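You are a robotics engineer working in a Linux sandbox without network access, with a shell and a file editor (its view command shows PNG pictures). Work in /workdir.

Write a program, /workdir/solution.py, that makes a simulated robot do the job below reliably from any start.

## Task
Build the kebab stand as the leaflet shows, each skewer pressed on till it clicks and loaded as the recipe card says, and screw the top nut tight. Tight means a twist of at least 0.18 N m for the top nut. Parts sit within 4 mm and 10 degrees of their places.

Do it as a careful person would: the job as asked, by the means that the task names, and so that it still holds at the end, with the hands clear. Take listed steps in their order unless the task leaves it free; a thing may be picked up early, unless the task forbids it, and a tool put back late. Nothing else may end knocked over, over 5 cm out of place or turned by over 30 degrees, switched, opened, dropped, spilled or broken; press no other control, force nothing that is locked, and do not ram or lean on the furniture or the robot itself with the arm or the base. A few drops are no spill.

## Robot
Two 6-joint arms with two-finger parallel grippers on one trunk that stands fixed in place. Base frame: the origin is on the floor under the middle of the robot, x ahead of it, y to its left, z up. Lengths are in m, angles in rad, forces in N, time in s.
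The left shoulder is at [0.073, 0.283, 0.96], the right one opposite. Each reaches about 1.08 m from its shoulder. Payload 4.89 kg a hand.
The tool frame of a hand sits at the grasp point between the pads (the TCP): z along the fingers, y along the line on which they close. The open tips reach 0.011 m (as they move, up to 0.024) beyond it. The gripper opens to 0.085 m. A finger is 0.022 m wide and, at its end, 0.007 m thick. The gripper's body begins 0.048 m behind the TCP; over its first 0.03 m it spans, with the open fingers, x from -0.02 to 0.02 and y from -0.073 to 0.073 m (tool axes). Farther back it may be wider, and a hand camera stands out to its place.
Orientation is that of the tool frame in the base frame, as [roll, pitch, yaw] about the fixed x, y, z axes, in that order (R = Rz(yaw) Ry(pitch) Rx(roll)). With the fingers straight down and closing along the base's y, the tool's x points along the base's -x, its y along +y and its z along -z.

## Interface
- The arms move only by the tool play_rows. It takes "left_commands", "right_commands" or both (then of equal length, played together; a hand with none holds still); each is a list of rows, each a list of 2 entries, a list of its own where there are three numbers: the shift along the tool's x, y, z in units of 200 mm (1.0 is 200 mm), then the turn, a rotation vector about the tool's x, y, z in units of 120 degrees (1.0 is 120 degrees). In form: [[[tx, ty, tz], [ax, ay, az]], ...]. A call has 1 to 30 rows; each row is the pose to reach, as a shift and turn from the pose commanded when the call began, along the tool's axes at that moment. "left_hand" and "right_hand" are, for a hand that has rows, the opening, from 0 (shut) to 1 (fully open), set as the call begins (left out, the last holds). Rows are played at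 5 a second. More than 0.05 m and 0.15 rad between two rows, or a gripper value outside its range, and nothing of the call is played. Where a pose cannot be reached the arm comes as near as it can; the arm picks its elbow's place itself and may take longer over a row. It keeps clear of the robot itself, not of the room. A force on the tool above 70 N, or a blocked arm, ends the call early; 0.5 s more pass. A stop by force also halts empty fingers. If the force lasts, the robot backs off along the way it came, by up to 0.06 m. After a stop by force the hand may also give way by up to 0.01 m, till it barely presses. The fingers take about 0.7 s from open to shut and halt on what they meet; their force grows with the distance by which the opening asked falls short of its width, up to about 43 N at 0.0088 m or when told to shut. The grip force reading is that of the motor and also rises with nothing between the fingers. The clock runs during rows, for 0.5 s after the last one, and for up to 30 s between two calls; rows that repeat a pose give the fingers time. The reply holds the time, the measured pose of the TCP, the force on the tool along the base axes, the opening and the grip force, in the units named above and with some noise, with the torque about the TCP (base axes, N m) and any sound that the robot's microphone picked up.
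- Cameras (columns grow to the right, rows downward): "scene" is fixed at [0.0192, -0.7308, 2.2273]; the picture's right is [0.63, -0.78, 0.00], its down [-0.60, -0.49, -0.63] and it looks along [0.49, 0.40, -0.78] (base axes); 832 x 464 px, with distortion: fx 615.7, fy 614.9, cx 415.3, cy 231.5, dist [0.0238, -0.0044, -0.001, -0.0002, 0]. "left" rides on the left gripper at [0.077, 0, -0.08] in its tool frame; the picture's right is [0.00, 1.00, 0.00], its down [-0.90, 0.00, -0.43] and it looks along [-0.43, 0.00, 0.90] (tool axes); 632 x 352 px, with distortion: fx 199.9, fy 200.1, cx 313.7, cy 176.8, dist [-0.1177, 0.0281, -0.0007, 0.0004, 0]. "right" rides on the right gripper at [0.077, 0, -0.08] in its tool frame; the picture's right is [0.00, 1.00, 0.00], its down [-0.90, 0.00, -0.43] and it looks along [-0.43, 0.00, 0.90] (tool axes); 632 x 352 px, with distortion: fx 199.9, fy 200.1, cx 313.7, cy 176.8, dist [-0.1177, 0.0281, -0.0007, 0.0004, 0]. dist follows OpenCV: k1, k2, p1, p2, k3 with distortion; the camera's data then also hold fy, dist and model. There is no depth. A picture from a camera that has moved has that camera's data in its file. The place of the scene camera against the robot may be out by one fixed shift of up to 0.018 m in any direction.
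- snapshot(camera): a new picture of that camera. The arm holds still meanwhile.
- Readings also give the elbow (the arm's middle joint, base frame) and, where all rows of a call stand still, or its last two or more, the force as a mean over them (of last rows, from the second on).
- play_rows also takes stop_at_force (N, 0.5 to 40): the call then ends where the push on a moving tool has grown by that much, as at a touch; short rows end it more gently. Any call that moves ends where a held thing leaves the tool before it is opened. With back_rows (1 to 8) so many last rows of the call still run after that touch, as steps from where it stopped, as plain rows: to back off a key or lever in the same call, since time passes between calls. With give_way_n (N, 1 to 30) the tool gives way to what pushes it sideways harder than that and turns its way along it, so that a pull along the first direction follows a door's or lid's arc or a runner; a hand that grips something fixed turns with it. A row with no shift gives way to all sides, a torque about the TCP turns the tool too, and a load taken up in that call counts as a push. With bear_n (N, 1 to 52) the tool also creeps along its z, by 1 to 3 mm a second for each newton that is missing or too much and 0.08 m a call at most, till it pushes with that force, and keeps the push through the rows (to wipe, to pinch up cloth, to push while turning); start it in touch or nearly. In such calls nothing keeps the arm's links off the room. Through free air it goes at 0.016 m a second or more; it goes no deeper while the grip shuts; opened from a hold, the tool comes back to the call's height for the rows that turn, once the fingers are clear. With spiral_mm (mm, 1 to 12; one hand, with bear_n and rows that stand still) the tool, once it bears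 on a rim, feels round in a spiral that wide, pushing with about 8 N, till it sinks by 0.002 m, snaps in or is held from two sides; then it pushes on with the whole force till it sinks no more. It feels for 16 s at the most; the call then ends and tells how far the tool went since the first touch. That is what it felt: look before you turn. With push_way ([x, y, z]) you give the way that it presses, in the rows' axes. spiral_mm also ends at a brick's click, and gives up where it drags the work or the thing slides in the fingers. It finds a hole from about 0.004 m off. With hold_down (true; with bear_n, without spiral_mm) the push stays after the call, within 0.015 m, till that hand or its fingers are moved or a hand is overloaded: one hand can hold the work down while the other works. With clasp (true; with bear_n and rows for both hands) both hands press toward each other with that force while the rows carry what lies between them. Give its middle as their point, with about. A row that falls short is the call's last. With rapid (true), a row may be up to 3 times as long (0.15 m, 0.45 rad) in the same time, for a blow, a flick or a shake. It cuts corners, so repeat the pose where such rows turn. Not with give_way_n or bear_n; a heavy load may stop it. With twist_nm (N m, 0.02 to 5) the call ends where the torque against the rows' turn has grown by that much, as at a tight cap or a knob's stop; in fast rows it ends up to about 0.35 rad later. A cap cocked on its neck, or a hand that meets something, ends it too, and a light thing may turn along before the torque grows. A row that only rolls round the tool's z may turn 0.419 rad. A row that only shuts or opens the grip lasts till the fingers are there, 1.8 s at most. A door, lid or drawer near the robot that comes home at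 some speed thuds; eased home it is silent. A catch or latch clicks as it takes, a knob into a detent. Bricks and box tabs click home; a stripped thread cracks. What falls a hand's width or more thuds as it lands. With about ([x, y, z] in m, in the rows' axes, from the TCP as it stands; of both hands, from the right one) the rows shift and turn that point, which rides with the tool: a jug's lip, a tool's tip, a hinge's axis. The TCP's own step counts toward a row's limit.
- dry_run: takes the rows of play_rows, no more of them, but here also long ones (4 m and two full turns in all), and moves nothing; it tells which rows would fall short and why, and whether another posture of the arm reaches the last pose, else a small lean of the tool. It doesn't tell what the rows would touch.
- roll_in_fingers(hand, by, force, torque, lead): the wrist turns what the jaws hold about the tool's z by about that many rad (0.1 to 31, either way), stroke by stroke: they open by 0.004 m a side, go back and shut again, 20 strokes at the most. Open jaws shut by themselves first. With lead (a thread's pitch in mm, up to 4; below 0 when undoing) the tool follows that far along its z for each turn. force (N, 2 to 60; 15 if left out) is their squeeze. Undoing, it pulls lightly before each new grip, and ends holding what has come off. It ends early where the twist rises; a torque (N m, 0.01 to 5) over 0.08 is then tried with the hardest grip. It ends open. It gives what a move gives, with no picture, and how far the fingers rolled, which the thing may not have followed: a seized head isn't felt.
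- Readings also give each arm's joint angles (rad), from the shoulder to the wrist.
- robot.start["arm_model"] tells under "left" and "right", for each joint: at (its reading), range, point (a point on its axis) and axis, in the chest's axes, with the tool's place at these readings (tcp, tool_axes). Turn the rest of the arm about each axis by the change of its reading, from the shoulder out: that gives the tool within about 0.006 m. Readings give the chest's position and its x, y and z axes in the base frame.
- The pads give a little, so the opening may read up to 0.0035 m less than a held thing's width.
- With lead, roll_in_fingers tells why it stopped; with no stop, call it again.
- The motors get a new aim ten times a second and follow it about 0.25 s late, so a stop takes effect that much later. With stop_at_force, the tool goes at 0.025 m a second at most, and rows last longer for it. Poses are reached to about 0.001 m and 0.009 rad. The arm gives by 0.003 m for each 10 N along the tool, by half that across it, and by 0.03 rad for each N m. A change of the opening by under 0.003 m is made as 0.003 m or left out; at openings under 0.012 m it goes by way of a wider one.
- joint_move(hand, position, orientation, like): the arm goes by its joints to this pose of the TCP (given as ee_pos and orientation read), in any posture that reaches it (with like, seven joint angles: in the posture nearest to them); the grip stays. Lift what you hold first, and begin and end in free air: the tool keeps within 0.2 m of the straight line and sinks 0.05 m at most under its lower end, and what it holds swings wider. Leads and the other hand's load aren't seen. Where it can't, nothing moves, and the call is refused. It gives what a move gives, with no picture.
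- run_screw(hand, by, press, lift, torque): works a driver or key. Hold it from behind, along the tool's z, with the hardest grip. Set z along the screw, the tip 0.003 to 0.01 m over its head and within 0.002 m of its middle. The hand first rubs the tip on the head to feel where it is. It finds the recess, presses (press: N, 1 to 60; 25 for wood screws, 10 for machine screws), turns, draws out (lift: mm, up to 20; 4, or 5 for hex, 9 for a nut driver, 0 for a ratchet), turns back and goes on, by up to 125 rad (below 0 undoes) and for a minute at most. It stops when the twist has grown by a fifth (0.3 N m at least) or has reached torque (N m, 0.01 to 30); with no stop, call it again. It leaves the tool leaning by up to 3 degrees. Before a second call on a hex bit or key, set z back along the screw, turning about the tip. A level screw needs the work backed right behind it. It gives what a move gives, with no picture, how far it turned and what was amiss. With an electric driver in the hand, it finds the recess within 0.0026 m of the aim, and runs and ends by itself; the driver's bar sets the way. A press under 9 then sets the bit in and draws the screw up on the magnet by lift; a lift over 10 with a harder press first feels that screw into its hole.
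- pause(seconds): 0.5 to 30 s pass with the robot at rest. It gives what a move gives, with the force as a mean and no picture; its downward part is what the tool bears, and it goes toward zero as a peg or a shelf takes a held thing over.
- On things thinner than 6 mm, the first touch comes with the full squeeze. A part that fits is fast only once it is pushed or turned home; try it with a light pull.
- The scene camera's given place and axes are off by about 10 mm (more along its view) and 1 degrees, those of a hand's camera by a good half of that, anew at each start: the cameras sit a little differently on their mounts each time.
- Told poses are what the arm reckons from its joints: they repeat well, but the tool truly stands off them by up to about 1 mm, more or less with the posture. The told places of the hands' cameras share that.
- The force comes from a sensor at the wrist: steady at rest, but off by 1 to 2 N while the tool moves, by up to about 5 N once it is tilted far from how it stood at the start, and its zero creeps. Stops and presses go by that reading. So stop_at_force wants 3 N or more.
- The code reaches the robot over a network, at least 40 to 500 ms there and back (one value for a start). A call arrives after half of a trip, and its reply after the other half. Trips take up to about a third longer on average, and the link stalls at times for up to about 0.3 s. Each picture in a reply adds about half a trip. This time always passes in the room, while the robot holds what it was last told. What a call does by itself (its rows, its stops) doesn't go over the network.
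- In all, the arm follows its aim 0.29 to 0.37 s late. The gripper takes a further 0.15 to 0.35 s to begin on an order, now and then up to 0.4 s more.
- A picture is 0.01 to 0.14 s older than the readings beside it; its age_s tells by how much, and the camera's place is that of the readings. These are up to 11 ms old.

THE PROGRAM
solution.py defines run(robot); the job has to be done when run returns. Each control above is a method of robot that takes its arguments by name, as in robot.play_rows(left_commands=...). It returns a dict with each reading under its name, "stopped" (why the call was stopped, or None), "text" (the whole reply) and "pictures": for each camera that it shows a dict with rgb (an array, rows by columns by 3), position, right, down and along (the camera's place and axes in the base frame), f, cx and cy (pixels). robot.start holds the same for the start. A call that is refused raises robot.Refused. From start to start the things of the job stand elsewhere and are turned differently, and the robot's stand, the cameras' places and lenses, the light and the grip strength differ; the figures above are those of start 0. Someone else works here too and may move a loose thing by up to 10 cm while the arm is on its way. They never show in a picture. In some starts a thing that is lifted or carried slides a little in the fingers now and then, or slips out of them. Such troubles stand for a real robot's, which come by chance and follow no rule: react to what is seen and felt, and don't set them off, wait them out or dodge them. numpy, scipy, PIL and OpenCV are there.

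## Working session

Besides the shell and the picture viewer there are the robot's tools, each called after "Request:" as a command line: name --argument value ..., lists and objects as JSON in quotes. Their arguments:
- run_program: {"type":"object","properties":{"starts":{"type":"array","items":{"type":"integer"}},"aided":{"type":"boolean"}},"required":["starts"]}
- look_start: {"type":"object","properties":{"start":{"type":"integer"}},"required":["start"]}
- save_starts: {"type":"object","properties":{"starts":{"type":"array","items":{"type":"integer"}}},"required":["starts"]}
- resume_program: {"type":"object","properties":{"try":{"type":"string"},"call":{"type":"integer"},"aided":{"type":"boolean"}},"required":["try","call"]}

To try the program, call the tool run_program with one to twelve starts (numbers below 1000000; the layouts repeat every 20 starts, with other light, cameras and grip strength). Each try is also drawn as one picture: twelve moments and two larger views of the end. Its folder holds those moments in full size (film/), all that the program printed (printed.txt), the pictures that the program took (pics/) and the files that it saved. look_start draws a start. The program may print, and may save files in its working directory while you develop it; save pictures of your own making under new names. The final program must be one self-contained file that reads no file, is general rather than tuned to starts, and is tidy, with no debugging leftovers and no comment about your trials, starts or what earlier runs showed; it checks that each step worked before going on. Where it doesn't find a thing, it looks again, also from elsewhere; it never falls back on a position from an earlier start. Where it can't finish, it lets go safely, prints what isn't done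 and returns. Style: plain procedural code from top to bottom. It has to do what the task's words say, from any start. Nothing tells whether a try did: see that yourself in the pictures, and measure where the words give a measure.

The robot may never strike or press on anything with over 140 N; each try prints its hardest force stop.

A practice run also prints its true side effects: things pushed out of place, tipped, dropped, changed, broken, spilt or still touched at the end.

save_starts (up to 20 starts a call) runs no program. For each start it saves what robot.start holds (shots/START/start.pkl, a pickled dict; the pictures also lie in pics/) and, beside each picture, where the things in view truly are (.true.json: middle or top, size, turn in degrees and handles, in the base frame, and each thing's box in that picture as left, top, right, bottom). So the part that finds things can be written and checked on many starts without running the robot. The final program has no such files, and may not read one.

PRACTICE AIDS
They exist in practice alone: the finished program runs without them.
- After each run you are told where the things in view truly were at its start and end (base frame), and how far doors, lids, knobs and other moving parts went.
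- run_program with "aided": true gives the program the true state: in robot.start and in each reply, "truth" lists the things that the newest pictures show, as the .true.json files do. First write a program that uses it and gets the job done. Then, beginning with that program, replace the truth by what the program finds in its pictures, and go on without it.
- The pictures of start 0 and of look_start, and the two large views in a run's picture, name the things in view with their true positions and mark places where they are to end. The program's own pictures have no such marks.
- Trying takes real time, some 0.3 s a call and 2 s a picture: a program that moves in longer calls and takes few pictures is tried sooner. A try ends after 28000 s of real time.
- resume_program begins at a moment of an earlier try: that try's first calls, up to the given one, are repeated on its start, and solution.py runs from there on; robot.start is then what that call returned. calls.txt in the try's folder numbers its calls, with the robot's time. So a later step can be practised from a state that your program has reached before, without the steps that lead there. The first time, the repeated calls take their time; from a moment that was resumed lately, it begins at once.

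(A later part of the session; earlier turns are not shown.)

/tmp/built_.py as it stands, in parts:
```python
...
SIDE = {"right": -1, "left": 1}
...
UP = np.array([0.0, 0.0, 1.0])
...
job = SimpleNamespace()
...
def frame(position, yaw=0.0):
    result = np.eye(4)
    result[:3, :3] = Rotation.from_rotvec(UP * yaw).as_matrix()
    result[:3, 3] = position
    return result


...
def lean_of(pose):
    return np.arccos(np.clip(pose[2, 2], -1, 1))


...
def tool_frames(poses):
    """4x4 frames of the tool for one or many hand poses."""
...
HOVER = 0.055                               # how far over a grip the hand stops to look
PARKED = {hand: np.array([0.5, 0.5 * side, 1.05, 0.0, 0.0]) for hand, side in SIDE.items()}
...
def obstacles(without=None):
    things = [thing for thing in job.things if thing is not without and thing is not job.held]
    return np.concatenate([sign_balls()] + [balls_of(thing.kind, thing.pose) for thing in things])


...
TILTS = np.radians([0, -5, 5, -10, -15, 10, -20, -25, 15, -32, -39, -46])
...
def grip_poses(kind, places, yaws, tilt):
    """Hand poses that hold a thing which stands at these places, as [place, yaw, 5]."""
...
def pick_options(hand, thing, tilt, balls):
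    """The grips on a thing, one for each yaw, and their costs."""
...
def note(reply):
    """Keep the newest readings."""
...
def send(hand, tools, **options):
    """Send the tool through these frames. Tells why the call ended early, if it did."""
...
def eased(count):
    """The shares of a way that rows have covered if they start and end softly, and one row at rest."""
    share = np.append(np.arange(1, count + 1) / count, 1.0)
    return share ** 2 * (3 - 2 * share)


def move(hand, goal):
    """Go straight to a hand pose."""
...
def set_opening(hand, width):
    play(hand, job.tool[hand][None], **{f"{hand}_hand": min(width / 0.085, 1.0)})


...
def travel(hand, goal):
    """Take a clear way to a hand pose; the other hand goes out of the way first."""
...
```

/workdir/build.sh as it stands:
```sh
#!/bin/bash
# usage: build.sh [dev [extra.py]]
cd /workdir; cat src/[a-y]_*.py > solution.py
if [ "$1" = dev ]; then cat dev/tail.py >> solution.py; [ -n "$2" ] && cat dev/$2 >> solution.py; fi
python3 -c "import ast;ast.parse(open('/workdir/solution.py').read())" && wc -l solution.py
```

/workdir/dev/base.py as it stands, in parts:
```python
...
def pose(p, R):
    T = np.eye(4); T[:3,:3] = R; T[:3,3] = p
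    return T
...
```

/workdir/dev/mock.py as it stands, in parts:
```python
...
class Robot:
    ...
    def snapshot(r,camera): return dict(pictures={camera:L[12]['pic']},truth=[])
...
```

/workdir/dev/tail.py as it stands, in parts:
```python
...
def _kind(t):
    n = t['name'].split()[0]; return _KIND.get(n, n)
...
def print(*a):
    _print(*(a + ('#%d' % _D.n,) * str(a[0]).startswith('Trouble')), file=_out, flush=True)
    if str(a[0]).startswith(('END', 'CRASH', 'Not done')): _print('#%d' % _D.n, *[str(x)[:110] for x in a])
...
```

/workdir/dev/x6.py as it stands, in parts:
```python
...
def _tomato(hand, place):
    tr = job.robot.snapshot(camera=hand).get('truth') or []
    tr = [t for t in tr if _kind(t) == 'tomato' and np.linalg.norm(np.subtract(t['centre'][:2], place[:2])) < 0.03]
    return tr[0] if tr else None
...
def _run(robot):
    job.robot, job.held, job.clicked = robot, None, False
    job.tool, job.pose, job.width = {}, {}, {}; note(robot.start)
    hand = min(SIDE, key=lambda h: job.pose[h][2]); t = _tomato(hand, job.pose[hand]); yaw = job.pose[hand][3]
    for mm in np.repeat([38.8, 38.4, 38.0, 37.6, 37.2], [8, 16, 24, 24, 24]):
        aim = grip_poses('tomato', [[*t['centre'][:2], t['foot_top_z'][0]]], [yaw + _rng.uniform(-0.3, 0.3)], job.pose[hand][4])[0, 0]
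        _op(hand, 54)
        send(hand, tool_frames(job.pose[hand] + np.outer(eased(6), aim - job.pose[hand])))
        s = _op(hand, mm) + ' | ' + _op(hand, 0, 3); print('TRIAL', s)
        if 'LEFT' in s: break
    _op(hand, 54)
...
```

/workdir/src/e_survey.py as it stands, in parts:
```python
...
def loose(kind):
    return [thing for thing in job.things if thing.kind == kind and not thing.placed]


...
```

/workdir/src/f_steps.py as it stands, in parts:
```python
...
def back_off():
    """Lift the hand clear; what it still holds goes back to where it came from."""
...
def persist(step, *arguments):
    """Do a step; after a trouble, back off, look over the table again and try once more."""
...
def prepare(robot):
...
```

```bash
cd /workdir && grep -vE "^  #" runs/047_start1045/log.txt
```

```text
TRIAL base 6 38.7/7 | 3 39.0/5 | 20 40.6/0! | 4 38.7/4 | 4 38.7/4 | 4 38.7/3 | 4 39.0/4 | 4 38.7/3
TRIAL rows 4 38.7/3 | 6 38.7/3 | 6 39.0/5 | 4 39.0/5 | -0 39.0/10!! | -2 40.3/0! | 6 38.7/4 | 4 38.7/3
TRIAL descend 2 38.4/4! | -0 38.7/5 | 7 38.4/4! | 0 38.7/5 | -0 38.7/4 | 0 39.0/5 | 6 38.4/3! | -0 38.7/4
TRIAL rise 1 38.7/4 | -0 39.0/4 | -0 39.0/4 | 0 39.0/4 | 0 39.0/4 | 0 39.0/4 | 0 38.7/4 | 1 38.7/3
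TRIAL turn 0 39.0/4 | -0 39.0/5 | 1 39.0/2!! | -3 39.7/4! | 0 39.0/4 | 1 38.7/4 | 0 38.7/3 | 0 38.7/4
TRIAL give 6 38.7/3 | 4 38.7/4 | 4 39.0/4 | 7 38.7/3 | 8 38.7/3 | 4 37.8/26! | 14 39.0/5! | 4 38.7/3
TRIAL stop 4 38.7/3 | 6 38.7/4 | 4 38.4/3 | 12 47.4/1!! | 6 38.7/4 | 6 38.7/4 | 4 38.7/4 | 5 38.7/3
TRIAL off 4 38.7/3 | 6 38.4/3 | 4 38.7/6 | 13 40.0/0! | 4 36.8/30! | 4 37.1/27! | 13 40.0/0! | 13 40.3/0!
TRIAL from85 6 38.1/20! | 14 40.0/0! | 15 46.1/0! | 6 38.7/2 | 8 36.8/32! | 10 38.4/6 | 8 38.4/3 | 8 38.7/4
TRIAL from42 2 38.4/4 | 2 39.0/4 | 4 38.7/4 | 5 38.4/3 | 4 36.5/29! | 5 38.7/4 | 4 38.7/3 | 4 38.7/4
TRIAL twist 4 38.4/3 | 4 38.7/3 | 6 38.7/5 | 6 39.0/4 | 6 39.0/3 | 4 39.0/3 | 4 38.7/4 | 6 38.7/4
TRIAL tilt 4 38.7/4 | 5 38.7/4 | 4 38.7/4 | 4 39.0/4 | 4 38.4/2 | 4 38.7/4 | 4 38.7/4 | 4 38.7/5
TRIAL high 5 38.4/3 | 12 39.7/0! | 7 38.7/3 | 6 38.7/3 | 5 38.4/3 | 13 38.4/6! | 5 38.4/3 | 12 38.7/3!
TRIAL base 4 38.4/3 | 13 40.3/0! | 4 38.4/3 | 4 37.8/24! | 4 36.8/30! | 14 39.0/4!! | 6 36.8/29! | 14 38.7/2!
TRIAL roll -0.1 -1 5.5 clock: 940.2
left_ee_pos: [0.869, 0.2222, 0.7749]
left_orientation: [-3.138, 0.002, -2.677]
left_wrist_force: [0.3, -0.2, -0.4]
left_mean force: [0.33, -0.12, -0.37]
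left_ft_torque: [0.02, 0.04, 0.01]
left_gripper_width: 0.0515
left_gripper_force: 0.0
left_joint angles: [0.079, 1.03, 0.0, 0.969, 2.002, 1.569, 0.541]
left_elbow: [0.423, 0.3849, 1.1792]
right_ee_pos: [0.4996, -0.4996, 1.0503]
right_orientation: [3.14, 0.004, 3.134]
right_wrist_force: [0.3, -0.1, 0.1]
right_mean force: [0.47, -0.05, 0.12]
right_ft_torque: [0.05, 0.05, 0.02]
right_gripper_width: 0.064
right_gripper_force: 0.0
right_joint angles: [-0.485, -0.134, 0.0, 1.934, 1.803, 1.567, -0.478]
right_elbow: [0.013, -0.387, 1.3809]
chest position: [-0.0002, -0.0001, 0.9599]
chest axes: [[1.0, 0.0, 0.0], [0.0, 1.0, 0.0], [0.0, 0.0, 1.0]]
fingers rolled: -0.105
strokes: 1 [0.     0.0002 0.0009 0.0976 0.002 ]
TRIAL roll 0.1 -1 5.5 clock: 949.5
left_ee_pos: [0.8689, 0.222, 0.7743]
left_orientation: [3.138, -0.003, -2.875]
left_wrist_force: [0.5, -0.2, -1.1]
left_mean force: [0.35, -0.12, -0.85]
left_ft_torque: [0.01, 0.07, 0.01]
left_gripper_width: 0.0512
left_gripper_force: 0.1
left_joint angles: [0.079, 1.033, 0.0, 0.96, 1.99, 1.573, 0.347]
left_elbow: [0.4239, 0.3841, 1.177]
right_ee_pos: [0.4996, -0.4996, 1.0503]
right_orientation: [3.14, 0.004, 3.134]
right_wrist_force: [0.6, -0.2, 0.1]
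right_mean force: [0.41, -0.04, 0.19]
right_ft_torque: [0.07, 0.11, 0.02]
right_gripper_width: 0.064
right_gripper_force: 0.0
right_joint angles: [-0.485, -0.134, 0.0, 1.934, 1.803, 1.567, -0.478]
right_elbow: [0.013, -0.387, 1.3809]
chest position: [-0.0002, -0.0001, 0.9599]
chest axes: [[1.0, 0.0, 0.0], [0.0, 1.0, 0.0], [0.0, 0.0, 1.0]]
fingers rolled: 0.105
strokes: 1 [-0.0001  0.      0.0003 -0.1004 -0.003 ]
TRIAL roll -0.3 -0.5 5.7999999999999545 clock: 958.9
left_ee_pos: [0.8688, 0.222, 0.7745]
left_orientation: [3.138, -0.004, -2.477]
left_wrist_force: [0.0, -0.3, -0.2]
left_mean force: [0.15, -0.22, -0.24]
left_ft_torque: [0.03, 0.01, 0.01]
left_gripper_width: 0.0506
left_gripper_force: 0.1
left_joint angles: [0.079, 1.033, 0.0, 0.958, 1.988, 1.571, 0.744]
left_elbow: [0.4229, 0.3839, 1.177]
right_ee_pos: [0.4996, -0.4996, 1.0503]
right_orientation: [3.14, 0.004, 3.134]
right_wrist_force: [0.5, -0.1, 0.1]
right_mean force: [0.35, -0.05, 0.17]
right_ft_torque: [0.06, 0.09, 0.03]
right_gripper_width: 0.064
right_gripper_force: 0.1
right_joint angles: [-0.485, -0.134, 0.0, 1.934, 1.803, 1.567, -0.478]
right_elbow: [0.013, -0.387, 1.3809]
chest position: [-0.0002, -0.0001, 0.9599]
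chest axes: [[1.0, 0.0, 0.0], [0.0, 1.0, 0.0], [0.0, 0.0, 1.0]]
fingers rolled: -0.297
strokes: 1 [-0.0002  0.      0.0005  0.2976 -0.004 ]
END real 878 
```

```bash
cd /workdir && cat > dev/x7.py <<'E'
_rng = np.random.default_rng()
def _op(hand, mm, tools=None, **kw):
    t0 = job.reply['clock']; tools = job.tool[hand][None] if tools is None else tools
    send(hand, tools, **({hand + '_hand': mm / 85} if mm else {}), **kw); r = job.reply
    return '%.0f %.1f/%.0f%s' % (10 * (r['clock'] - t0 - 0.7 - 0.2 * len(tools)), r[hand + '_gripper_width'] * 1e3, r[hand + '_gripper_force'], '!' * bool(r['stopped']))
def _run(robot):
    job.robot, job.held, job.clicked = robot, None, False
    job.tool, job.pose, job.width = {}, {}, {}; note(robot.start)
    hand = 'left'; place = np.array([0.871, 0.225, 0.748]); yaw = 0.3; cmd = 37.7
    move(hand, np.array([*place[:2], 0.84, yaw, 0.0]))
    def go(aim): send(hand, tool_frames(job.pose[hand] + np.outer(eased(7), aim - job.pose[hand])))
    ms = ['base', 'rise', 'twist', 'tilt.15', 'tilt.4', 'tilt0', 'tilt-.3']; out = {m: [] for m in ms}
    for k in range(22):
        tr = [t for t in robot.snapshot(camera=hand)['truth'] if _kind(t) == 'courgette' and np.linalg.norm(np.subtract(t['centre'][:2], place[:2])) < 0.04]
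        if tr: place[:2] = tr[0]['centre'][:2]
        for m in ms:
            y = yaw + _rng.uniform(-0.2, 0.2)
            aim = grip_poses('courgette', [place], [y], float(m[4:]) if 'tilt' in m else 0)[0, 0]
            _op(hand, 55); go(aim); T = job.tool[hand]; s = np.arange(1, 9) / 8
            tools = {'rise': np.array([frame(0.008 * u * UP) for u in s]) @ T}.get(m)
            kw = {'twist': dict(twist_nm=2)}.get(m, {})
            a = _op(hand, cmd, tools, **kw)
            b = _op(hand, 0, np.array([job.tool[hand]] * 3)); out[m].append(a + '!' * ('!' in b))
            if m == 'rise': go(aim + [0, 0, 0.003, 0, 0])
    for m in ms: print('TRIAL', m, sum('!' in o for o in out[m]), ' | '.join(out[m]))
    _op(hand, 55)
def _verdict(robot): return ''
E
./build.sh dev x7.py
```

```text
1941 solution.py
```

Request:
resume_program --try "041_start1045" --call 62 --aided true

```text
start 1045: the program ran to its end; ended at 1228 s after 662 calls; force stops 0; side effects: kebab tomato3 broken; picture: runs/048_start1045/film.png
truly, at the start (base frame, m): kebab stand middle [0.84, -0.05, 0.826], turned -90.0 degrees; corn wheel middle [0.851, 0.111, 0.757], turned -7.0 degrees; onion round middle [0.982, -0.03, 0.748], turned -92.0 degrees; courgette round middle [1.03, 0.152, 0.749], turned 87.0 degrees; tomato chunk middle [0.935, 0.153, 0.759], turned 71.0 degrees; courgette round middle [0.694, 0.354, 0.757], turned 56.0 degrees; tomato chunk middle [0.795, 0.391, 0.759], turned 76.0 degrees; corn wheel middle [0.685, 0.263, 0.76], turned 87.0 degrees; onion round middle [0.681, 0.06, 0.748], turned 88.0 degrees; onion round middle [0.874, 0.36, 0.756], turned -43.0 degrees; courgette round middle [0.871, 0.225, 0.757], turned 123.0 degrees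; tomato chunk middle [0.703, 0.139, 0.759], turned -36.0 degrees; corn wheel middle [0.991, 0.472, 0.753], turned 92.0 degrees; three-armed holder middle [0.851, -0.275, 0.749], turned 104.0 degrees; butter cup middle [0.809, -0.444, 0.751], turned -95.0 degrees; upright skewer middle [0.715, -0.234, 0.811], turned -91.0 degrees
truly, at the end (base frame, m): kebab stand middle [0.84, -0.05, 0.826], turned -90.0 degrees; corn wheel middle [0.851, 0.11, 0.757], turned -7.0 degrees; onion round middle [0.982, -0.03, 0.748], turned -92.0 degrees; courgette round middle [1.03, 0.152, 0.749], turned 87.0 degrees; tomato chunk middle [0.935, 0.153, 0.759], turned 71.0 degrees; courgette round middle [0.694, 0.354, 0.757], turned 56.0 degrees; tomato chunk middle [0.795, 0.391, 0.759], turned 76.0 degrees; corn wheel middle [0.683, 0.263, 0.759], turned 87.0 degrees; onion round middle [0.681, 0.06, 0.748], turned 88.0 degrees; onion round middle [0.874, 0.36, 0.756], turned -43.0 degrees; courgette round middle [0.868, 0.227, 0.757], turned 119.0 degrees; tomato chunk middle [0.703, 0.137, 0.759], turned -36.0 degrees; three-armed holder middle [0.851, -0.275, 0.749], turned 104.0 degrees; butter cup middle [0.809, -0.444, 0.751], turned -95.0 degrees; upright skewer middle [0.715, -0.234, 0.811], turned -91.0 degrees; upright skewer middle [0.714, -0.283, 0.811], turned -91.0 degrees
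#662 END real 1048
```

```bash
cd /workdir && grep -vE "^  #" runs/048_start1045/log.txt
```

```text
TRIAL base 3 16 38.7/4! | 6 38.7/4 | 4 38.7/4 | 6 38.7/3 | 5 38.7/4 | 6 38.7/6 | 4 38.7/3 | 4 38.7/4 | 7 38.7/4 | 5 38.7/4 | 4 38.7/3 | 6 38.4/3 | 7 38.7/4 | 5 39.0/4 | 4 38.7/4 | 5 38.7/4 | 7 38.4/3 | 11 38.7/2! | 4 38.7/4 | 5 38.7/3 | 5 38.7/4 | 4 36.8/30!
TRIAL rise 3 0 38.7/4 | 2 38.7/6 | 0 38.7/3 | 0 39.0/4 | 0 39.0/4 | -2 47.7/0! | 0 38.7/3 | 0 39.0/4 | 0 38.7/3 | 3 38.4/3 | -0 39.0/4 | -0 39.0/4 | -0 38.4/3 | 0 38.7/3 | 1 38.7/4 | -0 38.4/3 | -1 39.0/4!! | -0 38.7/3 | -0 38.7/4 | 0 38.7/4 | -0 38.7/4 | -1 40.0/0!
TRIAL twist 2 4 38.7/3 | 13 45.1/2!! | 5 39.0/4 | 4 39.0/4 | 5 38.7/3 | 4 38.7/3 | 4 38.7/4 | 6 38.7/3 | 4 38.4/4 | 5 38.7/4 | 5 38.7/4 | 4 38.7/4 | 15 39.0/6!! | 8 38.7/4 | 5 38.7/4 | 4 38.7/1 | 4 38.7/4 | 5 38.7/4 | 6 38.7/4 | 4 38.7/3 | 4 38.7/3 | 4 38.7/2
TRIAL tilt.15 1 5 39.0/4 | 11 38.7/2! | 5 39.0/4 | 4 39.0/4 | 4 38.7/3 | 4 38.7/4 | 4 38.7/5 | 4 38.7/4 | 4 38.7/4 | 4 38.7/4 | 4 38.7/4 | 4 38.7/3 | 4 38.7/4 | 4 38.7/3 | 4 38.7/3 | 5 38.7/3 | 5 38.4/3 | 4 38.4/3 | 5 38.7/3 | 5 38.7/4 | 9 38.4/3 | 4 38.4/3
TRIAL tilt.4 4 6 36.8/30! | 4 38.7/3 | 4 38.7/4 | 4 38.7/2 | 4 38.7/4 | 5 38.7/4 | 6 38.4/3 | 5 38.7/4 | 4 38.4/4 | 4 38.7/4 | 4 38.7/4 | 6 38.7/3 | 5 39.0/4 | 4 38.7/4 | 5 38.4/3 | 6 38.7/3 | 14 40.0/0! | 4 37.8/26! | 6 38.7/4 | 4 38.7/3 | 14 40.0/0! | 4 38.4/3
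TRIAL tilt0 6 4 38.1/18! | 4 38.7/5 | 4 39.0/4 | 5 38.7/4 | 4 38.7/3 | 14 41.3/0!! | 12 40.0/0! | 6 38.7/4 | 6 38.7/4 | 5 38.7/4 | 4 38.7/3 | 4 38.7/4 | 5 39.0/4 | 8 38.7/4 | 16 40.0/0! | 6 38.4/3 | 14 40.0/0! | 6 38.7/3 | 4 38.7/4 | 4 38.7/3 | 6 38.4/6 | 13 40.3/0!
TRIAL tilt-.3 4 4 39.0/5 | 4 38.7/4 | 4 39.0/4 | 4 38.7/4 | 13 39.0/3!! | 13 39.0/6! | 4 38.7/4 | 4 38.7/3 | 4 39.0/4 | 6 38.7/4 | 4 38.7/4 | 5 38.7/4 | 4 39.0/4 | 4 38.7/3 | 4 38.7/2 | 13 38.7/4! | 6 38.7/6 | 7 38.7/4 | 4 38.7/4 | 4 38.7/4 | 12 46.7/1!! | 4 38.4/4
END real 1048 
```

```bash
cd /workdir && sed -i 's/np.repeat(\[38.8, 38.4, 38.0, 37.6, 37.2\], \[8, 16, 24, 24, 24\])/[32] * 14/; s/_rng.uniform(-0.3, 0.3)/_rng.uniform(-0.15, 0.15)/' dev/x6.py && ./build.sh dev x6.py
```

```text
1941 solution.py
```

Request:
resume_program --try "041_start1045" --call 47 --aided true

```text
start 1045: the program ran to its end; ended at 127 s after 6 calls; force stops 0; side effects: kebab tomato3 broken; picture: runs/049_start1045/film.png
truly, at the start (base frame, m): kebab stand middle [0.84, -0.05, 0.826], turned -90.0 degrees; corn wheel middle [0.851, 0.111, 0.757], turned -7.0 degrees; onion round middle [0.982, -0.03, 0.748], turned -92.0 degrees; courgette round middle [1.03, 0.152, 0.749], turned 87.0 degrees; tomato chunk middle [0.935, 0.153, 0.759], turned 71.0 degrees; courgette round middle [0.694, 0.354, 0.757], turned 56.0 degrees; tomato chunk middle [0.795, 0.391, 0.759], turned 76.0 degrees; corn wheel middle [0.685, 0.263, 0.76], turned 87.0 degrees; onion round middle [0.681, 0.06, 0.748], turned 88.0 degrees; onion round middle [0.874, 0.36, 0.756], turned -43.0 degrees; courgette round middle [0.871, 0.225, 0.757], turned 123.0 degrees; tomato chunk middle [0.703, 0.139, 0.759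], turned -36.0 degrees; corn wheel middle [0.991, 0.472, 0.753], turned 92.0 degrees; three-armed holder middle [0.851, -0.275, 0.749], turned 104.0 degrees; butter cup middle [0.809, -0.444, 0.751], turned -95.0 degrees; upright skewer middle [0.715, -0.234, 0.811], turned -91.0 degrees
truly, at the end (base frame, m): kebab stand middle [0.84, -0.05, 0.826], turned -90.0 degrees; corn wheel middle [0.851, 0.111, 0.757], turned -7.0 degrees; onion round middle [0.982, -0.03, 0.748], turned -92.0 degrees; courgette round middle [1.03, 0.152, 0.749], turned 87.0 degrees; tomato chunk middle [0.935, 0.153, 0.759], turned 71.0 degrees; courgette round middle [0.694, 0.354, 0.757], turned 56.0 degrees; tomato chunk middle [0.795, 0.391, 0.759], turned 76.0 degrees; corn wheel middle [0.685, 0.263, 0.76], turned 87.0 degrees; onion round middle [0.681, 0.06, 0.748], turned 88.0 degrees; onion round middle [0.874, 0.36, 0.756], turned -43.0 degrees; courgette round middle [0.871, 0.225, 0.757], turned 123.0 degrees; tomato chunk middle [0.703, 0.139, 0.759], turned -36.0 degrees; corn wheel middle [0.991, 0.472, 0.753], turned 92.0 degrees; three-armed holder middle [0.851, -0.275, 0.749], turned 104.0 degrees; butter cup middle [0.809, -0.444, 0.751], turned -95.0 degrees; upright skewer middle [0.715, -0.234, 0.811], turned -91.0 degrees
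#6 END real 6
```

```bash
cd /workdir && grep -E "TRIAL|CRASH|Error" runs/049_start1045/log.txt | sed 's/TRIAL //; s/| 0: //' | paste - - - 
```

```text
32: 1.5s 30.7/30.7 0.8s 32.6/0.1 LEFT		
```

```bash
cd /workdir && python3 - <<'E'
s=open('dev/x6.py').read()
s=s[:s.index('    for mm in [32]')]+'''    def go(aim, n=6): send(hand, tool_frames(job.pose[hand] + np.outer(eased(n), aim - job.pose[hand])))
    def carry(aim):
        go(aim + [0, 0, 0.055, 0, 0], 4); s = 'up %.1f' % job.reply[hand + '_gripper_force']
        go(aim + [-0.03, -0.02, 0.13, 0.5, 0], 7); go(aim + [0, 0, 0.055, 0, 0], 7); u = _tomato(hand, job.pose[hand])
        s += ' back %.1f z %.3f tilt %s %s' % (job.reply[hand + '_gripper_force'], u['centre'][2], u['tilt'], job.reply['stopped'] or ''); go(aim + [0, 0, 0.0005, 0, 0], 6); return s
    for mm in [39.2, 39.0, 38.8, 38.6, 38.4]:
        aim = grip_poses('tomato', [[*t['centre'][:2], t['foot_top_z'][0]]], [yaw + _rng.uniform(-0.15, 0.15)], job.pose[hand][4])[0, 0]
        _op(hand, 54); go(aim)
        s = _op(hand, mm) + ' | ' + _op(hand, 0, 3); print('TRIAL', s, carry(aim)); _op(hand, 54); t = _tomato(hand, job.pose[hand])
    for mm in [38, 37.5, 37, 37, 37, 37, 36.5, 36.5, 36.5, 36.5, 36, 36]:
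        aim = grip_poses('tomato', [[*t['centre'][:2], t['foot_top_z'][0]]], [yaw + _rng.uniform(-0.15, 0.15)], job.pose[hand][4])[0, 0]
        _op(hand, 54); go(aim); _op(hand, 40); _op(hand, 44); go(aim + [0, 0, 0.022, 0, 0]); s = _op(hand, mm)
        for h in (0.018, 0.016, 0.014, 0.011, 0.006, 0.0):
            go(aim + [0, 0, h, 0, 0], 2); r = job.reply; s += ' | %.1f/%.1f Fz%.1f%s' % (r[hand + '_gripper_width'] * 1e3, r[hand + '_gripper_force'], r[hand + '_wrist_force'][2], '!' * bool(r['stopped']))
            if r[hand + '_wrist_force'][2] > 14: break
        print('TRIAL', s, carry(aim) if h == 0 else ''); _op(hand, 54); t = _tomato(hand, job.pose[hand])
        if '!' in s: break
def _verdict(robot): return ''
'''
open('dev/x6.py','w').write(s)
E
./build.sh dev x6.py
```

```text
1951 solution.py
```

Request:
resume_program --try "041_start1045" --call 63 --aided true

```text
start 1045: the program ran to its end; ended at 287 s after 94 calls; force stops 0; side effects: kebab tomato3 broken; picture: runs/050_start1045/film.png
truly, at the start (base frame, m): kebab stand middle [0.84, -0.05, 0.826], turned -90.0 degrees; corn wheel middle [0.851, 0.111, 0.757], turned -7.0 degrees; onion round middle [0.982, -0.03, 0.748], turned -92.0 degrees; courgette round middle [1.03, 0.152, 0.749], turned 87.0 degrees; tomato chunk middle [0.935, 0.153, 0.759], turned 71.0 degrees; courgette round middle [0.694, 0.354, 0.757], turned 56.0 degrees; tomato chunk middle [0.795, 0.391, 0.759], turned 76.0 degrees; corn wheel middle [0.685, 0.263, 0.76], turned 87.0 degrees; onion round middle [0.681, 0.06, 0.748], turned 88.0 degrees; onion round middle [0.874, 0.36, 0.756], turned -43.0 degrees; courgette round middle [0.871, 0.225, 0.757], turned 123.0 degrees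; tomato chunk middle [0.703, 0.139, 0.759], turned -36.0 degrees; corn wheel middle [0.991, 0.472, 0.753], turned 92.0 degrees; three-armed holder middle [0.851, -0.275, 0.749], turned 104.0 degrees; butter cup middle [0.809, -0.444, 0.751], turned -95.0 degrees; upright skewer middle [0.715, -0.234, 0.811], turned -91.0 degrees
truly, at the end (base frame, m): kebab stand middle [0.84, -0.05, 0.826], turned -90.0 degrees; corn wheel middle [0.851, 0.111, 0.757], turned -7.0 degrees; onion round middle [0.982, -0.03, 0.748], turned -92.0 degrees; courgette round middle [1.03, 0.152, 0.749], turned 87.0 degrees; tomato chunk middle [0.936, 0.149, 0.759], turned 77.0 degrees; courgette round middle [0.694, 0.354, 0.757], turned 56.0 degrees; tomato chunk middle [0.795, 0.391, 0.759], turned 76.0 degrees; corn wheel middle [0.685, 0.263, 0.76], turned 87.0 degrees; onion round middle [0.681, 0.06, 0.748], turned 88.0 degrees; onion round middle [0.874, 0.36, 0.756], turned -43.0 degrees; courgette round middle [0.871, 0.225, 0.757], turned 123.0 degrees; tomato chunk middle [0.703, 0.137, 0.759], turned -36.0 degrees; corn wheel middle [0.991, 0.472, 0.753], turned 92.0 degrees; three-armed holder middle [0.851, -0.275, 0.749], turned 104.0 degrees; butter cup middle [0.809, -0.444, 0.751], turned -95.0 degrees; upright skewer middle [0.715, -0.234, 0.811], turned -91.0 degrees
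#94 END real 136
```

```bash
cd /workdir && grep -E "TRIAL|CRASH|Error" runs/050_start1045/log.txt | sed 's/TRIAL //; s/| 0: //'
```

```text
39.2: 1.3s 39.7/0.7 1.3s 39.7/0.3 up 0.8 back 0.0 z 0.814 tilt 1 
39.0: 1.3s 39.7/0.7 1.3s 39.7/0.1 up 0.1 back 0.0 z 0.814 tilt 0 
38.8: 1.3s 39.0/1.5 1.4s 39.0/1.2 up 1.3 back 1.2 z 0.814 tilt 0 
38.6: 1.3s 39.0/0.9 1.3s 39.0/0.9 up 0.8 back 0.9 z 0.814 tilt 0 
38.4: 1.3s 38.7/1.5 1.3s 38.7/2.4 up 2.0 back 2.1 z 0.814 tilt 0 
38: 1.4s 37.8/0.1 | 37.8/0.1 Fz0.5 | 37.8/0.0 Fz0.4 | 37.8/0.0 Fz0.2 | 38.1/0.9 Fz1.9 | 38.4/2.8 Fz3.4 | 38.7/2.5 Fz3.0 up 2.2 back 2.5 z 0.814 tilt 1 
37.5: 1.3s 37.1/0.0 | 37.1/0.2 Fz0.4 | 37.1/0.0 Fz0.1 | 37.1/0.0 Fz0.5 | 37.8/1.2 Fz1.8 | 38.1/2.8 Fz3.4 | 38.1/3.1 Fz2.8! up 1.8 back 2.0 z 0.815 tilt 0 
```

```bash
cd /workdir && python3 - <<'E'
import re,glob,collections,numpy as np
for f in sorted(glob.glob('runs/04[01]_*/log.txt')):
    G=collections.defaultdict(list); last={}
    for l in open(f):
        m=re.search(r'#(\d+) t\d+ (\w) hand=([\d.]+) .* w ([\d.]+) ([\d.]+)',l)
        if m:
            cmd=round(float(m.group(3))*85); w=round(float(m.group(4))*1e3,1); F=float(m.group(5)); h=m.group(2)
            if F<0.4 and 39<cmd<56 and abs(w-cmd)<2: G[h,cmd,'o' if cmd>last.get(h,0) else 'c'].append(w)
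            last[h]=cmd
    print(f[5:18],' '.join('%s%d%s:%s'%(*k,','.join('%.1f×%d'%(w-k[1],n) for w,n in sorted(collections.Counter(v).items()))) for k,v in sorted(G.items()) if len(v)>=3))
E
```

```text
040_start1040 l54c:0.5×1,0.7×1,1.2×1 l54o:-0.4×1,0.0×1,0.5×1 l55c:-0.3×1,0.2×2 l55o:-1.0×1,-0.3×1,0.2×3 r40o:0.0×3 r47o:-0.2×13,0.2×6
040_start1041 l54c:0.0×1,0.3×1,0.7×1 l54o:0.3×2,0.7×1 l55o:-0.7×1,-0.3×2 r40o:-0.1×3 r47o:-0.3×13,0.1×6
040_start1042 l55o:-0.7×1,0.2×2,0.5×1 r40o:-0.1×3 r47o:-0.2×12,0.1×7
040_start1043 r40o:0.0×3 r47o:-0.2×12,0.2×6,0.5×1 r55o:-1.0×1,0.1×2
040_start1044 l54c:0.4×2,1.1×1,1.5×1 l54o:0.4×3 l55o:-0.6×1,0.1×2,0.5×1 r40o:0.0×3 r47o:-0.4×13,0.4×6
040_start1045 l48o:-0.3×1,0.0×3 l49o:-0.7×3,0.3×2 l54c:0.1×3,0.4×5,0.7×2 l55c:-0.3×1,0.0×2 l55o:-0.3×3 r40o:0.0×3
040_start1046 l54c:0.3×1,1.5×2 l54o:0.0×2,0.3×1 l55o:-1.0×1,0.2×1,0.5×2 r40o:-0.1×3 r47o:-0.2×11,0.1×8
040_start1047 l55o:-1.1×1,0.3×2 r40o:-0.1×3 r47o:-0.1×13,0.3×6
040_start1048 r40o:0.0×3 r47o:-0.3×12,0.4×7
040_start1049 l55o:-1.0×1,0.3×2 r40o:0.1×3 r47o:-0.3×13,0.1×6
040_start1050 l54c:0.5×1,0.8×1,1.1×1 l54o:-0.4×2,-0.1×1 l55c:0.1×4 l55o:-1.4×1,-0.2×2,0.1×2 r40o:0.0×3 r47o:-0.3×12,0.3×7
040_start1051 l54c:-0.1×2,1.2×1 l54o:-0.1×3 r40o:0.0×3 r47o:-0.1×13,0.3×7 r54c:0.3×1,0.8×1,1.2×1 r54o:-0.3×1,0.3×2 r55c:-0.2×2,0.7×1 r55o:-0.7×1,-0.2×1,0.2×2
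041_start1005 l46c:-0.5×1,0.0×2,0.3×1 l50o:-0.3×3,-0.1×4,0.4×6,0.7×1 l54c:0.3×1,0.9×2 l54o:0.1×1,0.3×4,0.9×1 r50o:-0.3×2,-0.1×2,0.7×1
041_start1008 l46c:-0.6×5,0.1×3,0.4×6 l50o:-0.4×11,-0.1×8,0.6×13 l54o:-0.2×2,0.1×2,0.4×5,0.7×1 r46c:0.1×2,0.7×1 r50o:-0.4×5,-0.1×10,0.6×3,0.9×1 r54o:-0.2×1,0.1×5,0.4×2
041_start1017 l50o:0.0×2,0.4×3 l54c:0.0×2,0.4×1
041_start1044 l46c:-0.5×1,-0.1×20,0.2×10,0.6×1 l50o:-0.4×12,0.0×42,0.3×27,0.7×3 l54c:0.0×3,0.4×1 l54o:-0.4×5,0.0×10,0.4×9,0.8×1
041_start1045 l46c:-0.6×3,0.1×1 l50o:-0.4×5,-0.1×2
041_start1050 l46c:0.1×8,0.4×6,0.7×1 l50o:-0.4×5,-0.1×18,0.5×26,0.8×4 l54c:-0.1×1,0.5×2 l54o:-0.4×4,-0.1×5,0.5×8,0.8×1
041_start14/l l46c:-0.4×3,0.0×9,0.4×4,0.8×1 l50o:-0.4×11,0.0×25,0.4×22,0.8×2 l54c:0.4×4 l54o:-0.4×6,0.0×14,0.4×6,0.8×1 r46c:-0.4×2,0.0×13 r50o:-0.4×7,0.0×26,0.4×11,0.8×1 r54o:-0.4×4,0.0×8,0.4×5,0.8×2
041_start9/lo l50o:-0.4×1,0.0×5,0.4×4 l54o:0.0×2,0.5×2 r46c:-0.4×3,0.0×8,0.4×6 r50o:-0.4×8,0.0×14,0.4×13,0.8×1 r54c:0.0×2,0.5×1 r54o:-0.4×1,0.0×3,0.5×3,0.8×1
```

```bash
cd /workdir && cat > dev/x8.py <<'E'
_rng = np.random.default_rng()
def _tomato(hand, place):
    tr = job.robot.snapshot(camera=hand).get('truth') or []
    tr = [t for t in tr if _kind(t) == 'tomato' and np.linalg.norm(np.subtract(t['centre'][:2], place[:2])) < 0.02]
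    return tr[0] if tr else None
def _op(hand, mm, rows=1, **kw):
    send(hand, np.array([job.tool[hand]] * rows), **({hand + '_hand': mm / 85} if mm else {}), **kw); r = job.reply
    return '%.1f/%.1f%s' % (r[hand + '_gripper_width'] * 1e3, r[hand + '_gripper_force'], '!' * bool(r['stopped']))
def _run(robot):
    prepare(robot); travel('right', PARKED['right']); persist(survey)
    def go(aim, n=6): return '!' * bool(send(hand, tool_frames(job.pose[hand] + np.outer(eased(n), aim - job.pose[hand]))))
    for n, thing in enumerate(loose('tomato')):
        if lean_of(thing.pose) > 0.1: continue
        opts = [(c.min() + 2 * abs(t), h, p[c.argmin()]) for h in SIDE for t in TILTS[:8] for p, c in [pick_options(h, thing, t, obstacles(thing))]]
        cost, hand, planned = min(opts, key=lambda o: o[0])
        if cost > 5: continue
        try:
            travel(hand, planned + [0, 0, HOVER, 0, 0]); set_opening(hand, 0.054); place = thing.pose[:3, 3].copy(); t = _tomato(hand, place)
            for k, mm in enumerate(np.repeat([39.1, 38.8, 38.5, 38.2], [3, 6, 8, 8])):
                if not t or t['tilt'] > 10: break
                place[:2] = t['centre'][:2]
                aim = grip_poses('tomato', [place], [planned[3] + _rng.uniform(-0.2, 0.2)], planned[4])[0, 0]; go(aim)
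                s = _op(hand, mm) + ' ' + _op(hand, 0, 3); c = ''
                if k < 12 and '!' not in s:
                    c = go(aim + [0, 0, 0.03, 0, 0], 3) + go(aim + [-0.05, 0, 0.09, 0, 0], 4) + go(aim + [0, 0, 0.03, 0, 0], 4); u = _tomato(hand, place)
                    c += ' F%.1f ' % job.reply[hand + '_gripper_force'] + ('dz %.0f tilt %d' % (1e3 * (u['centre'][2] - t['centre'][2] - 0.03), u['tilt']) if u else 'GONE'); go(aim + [0, 0, 0.001, 0, 0], 4)
                print('TRIAL', n, hand[0], mm, s, c); _op(hand, 54)
                if k < 12 or k % 3 == 0: t = _tomato(hand, place)
                if '!' in s: break
            back_off()
        except Trouble as e: print('Trouble', e); back_off()
def _verdict(robot): return ''
E
./build.sh dev x8.py
```

```text
1946 solution.py
```

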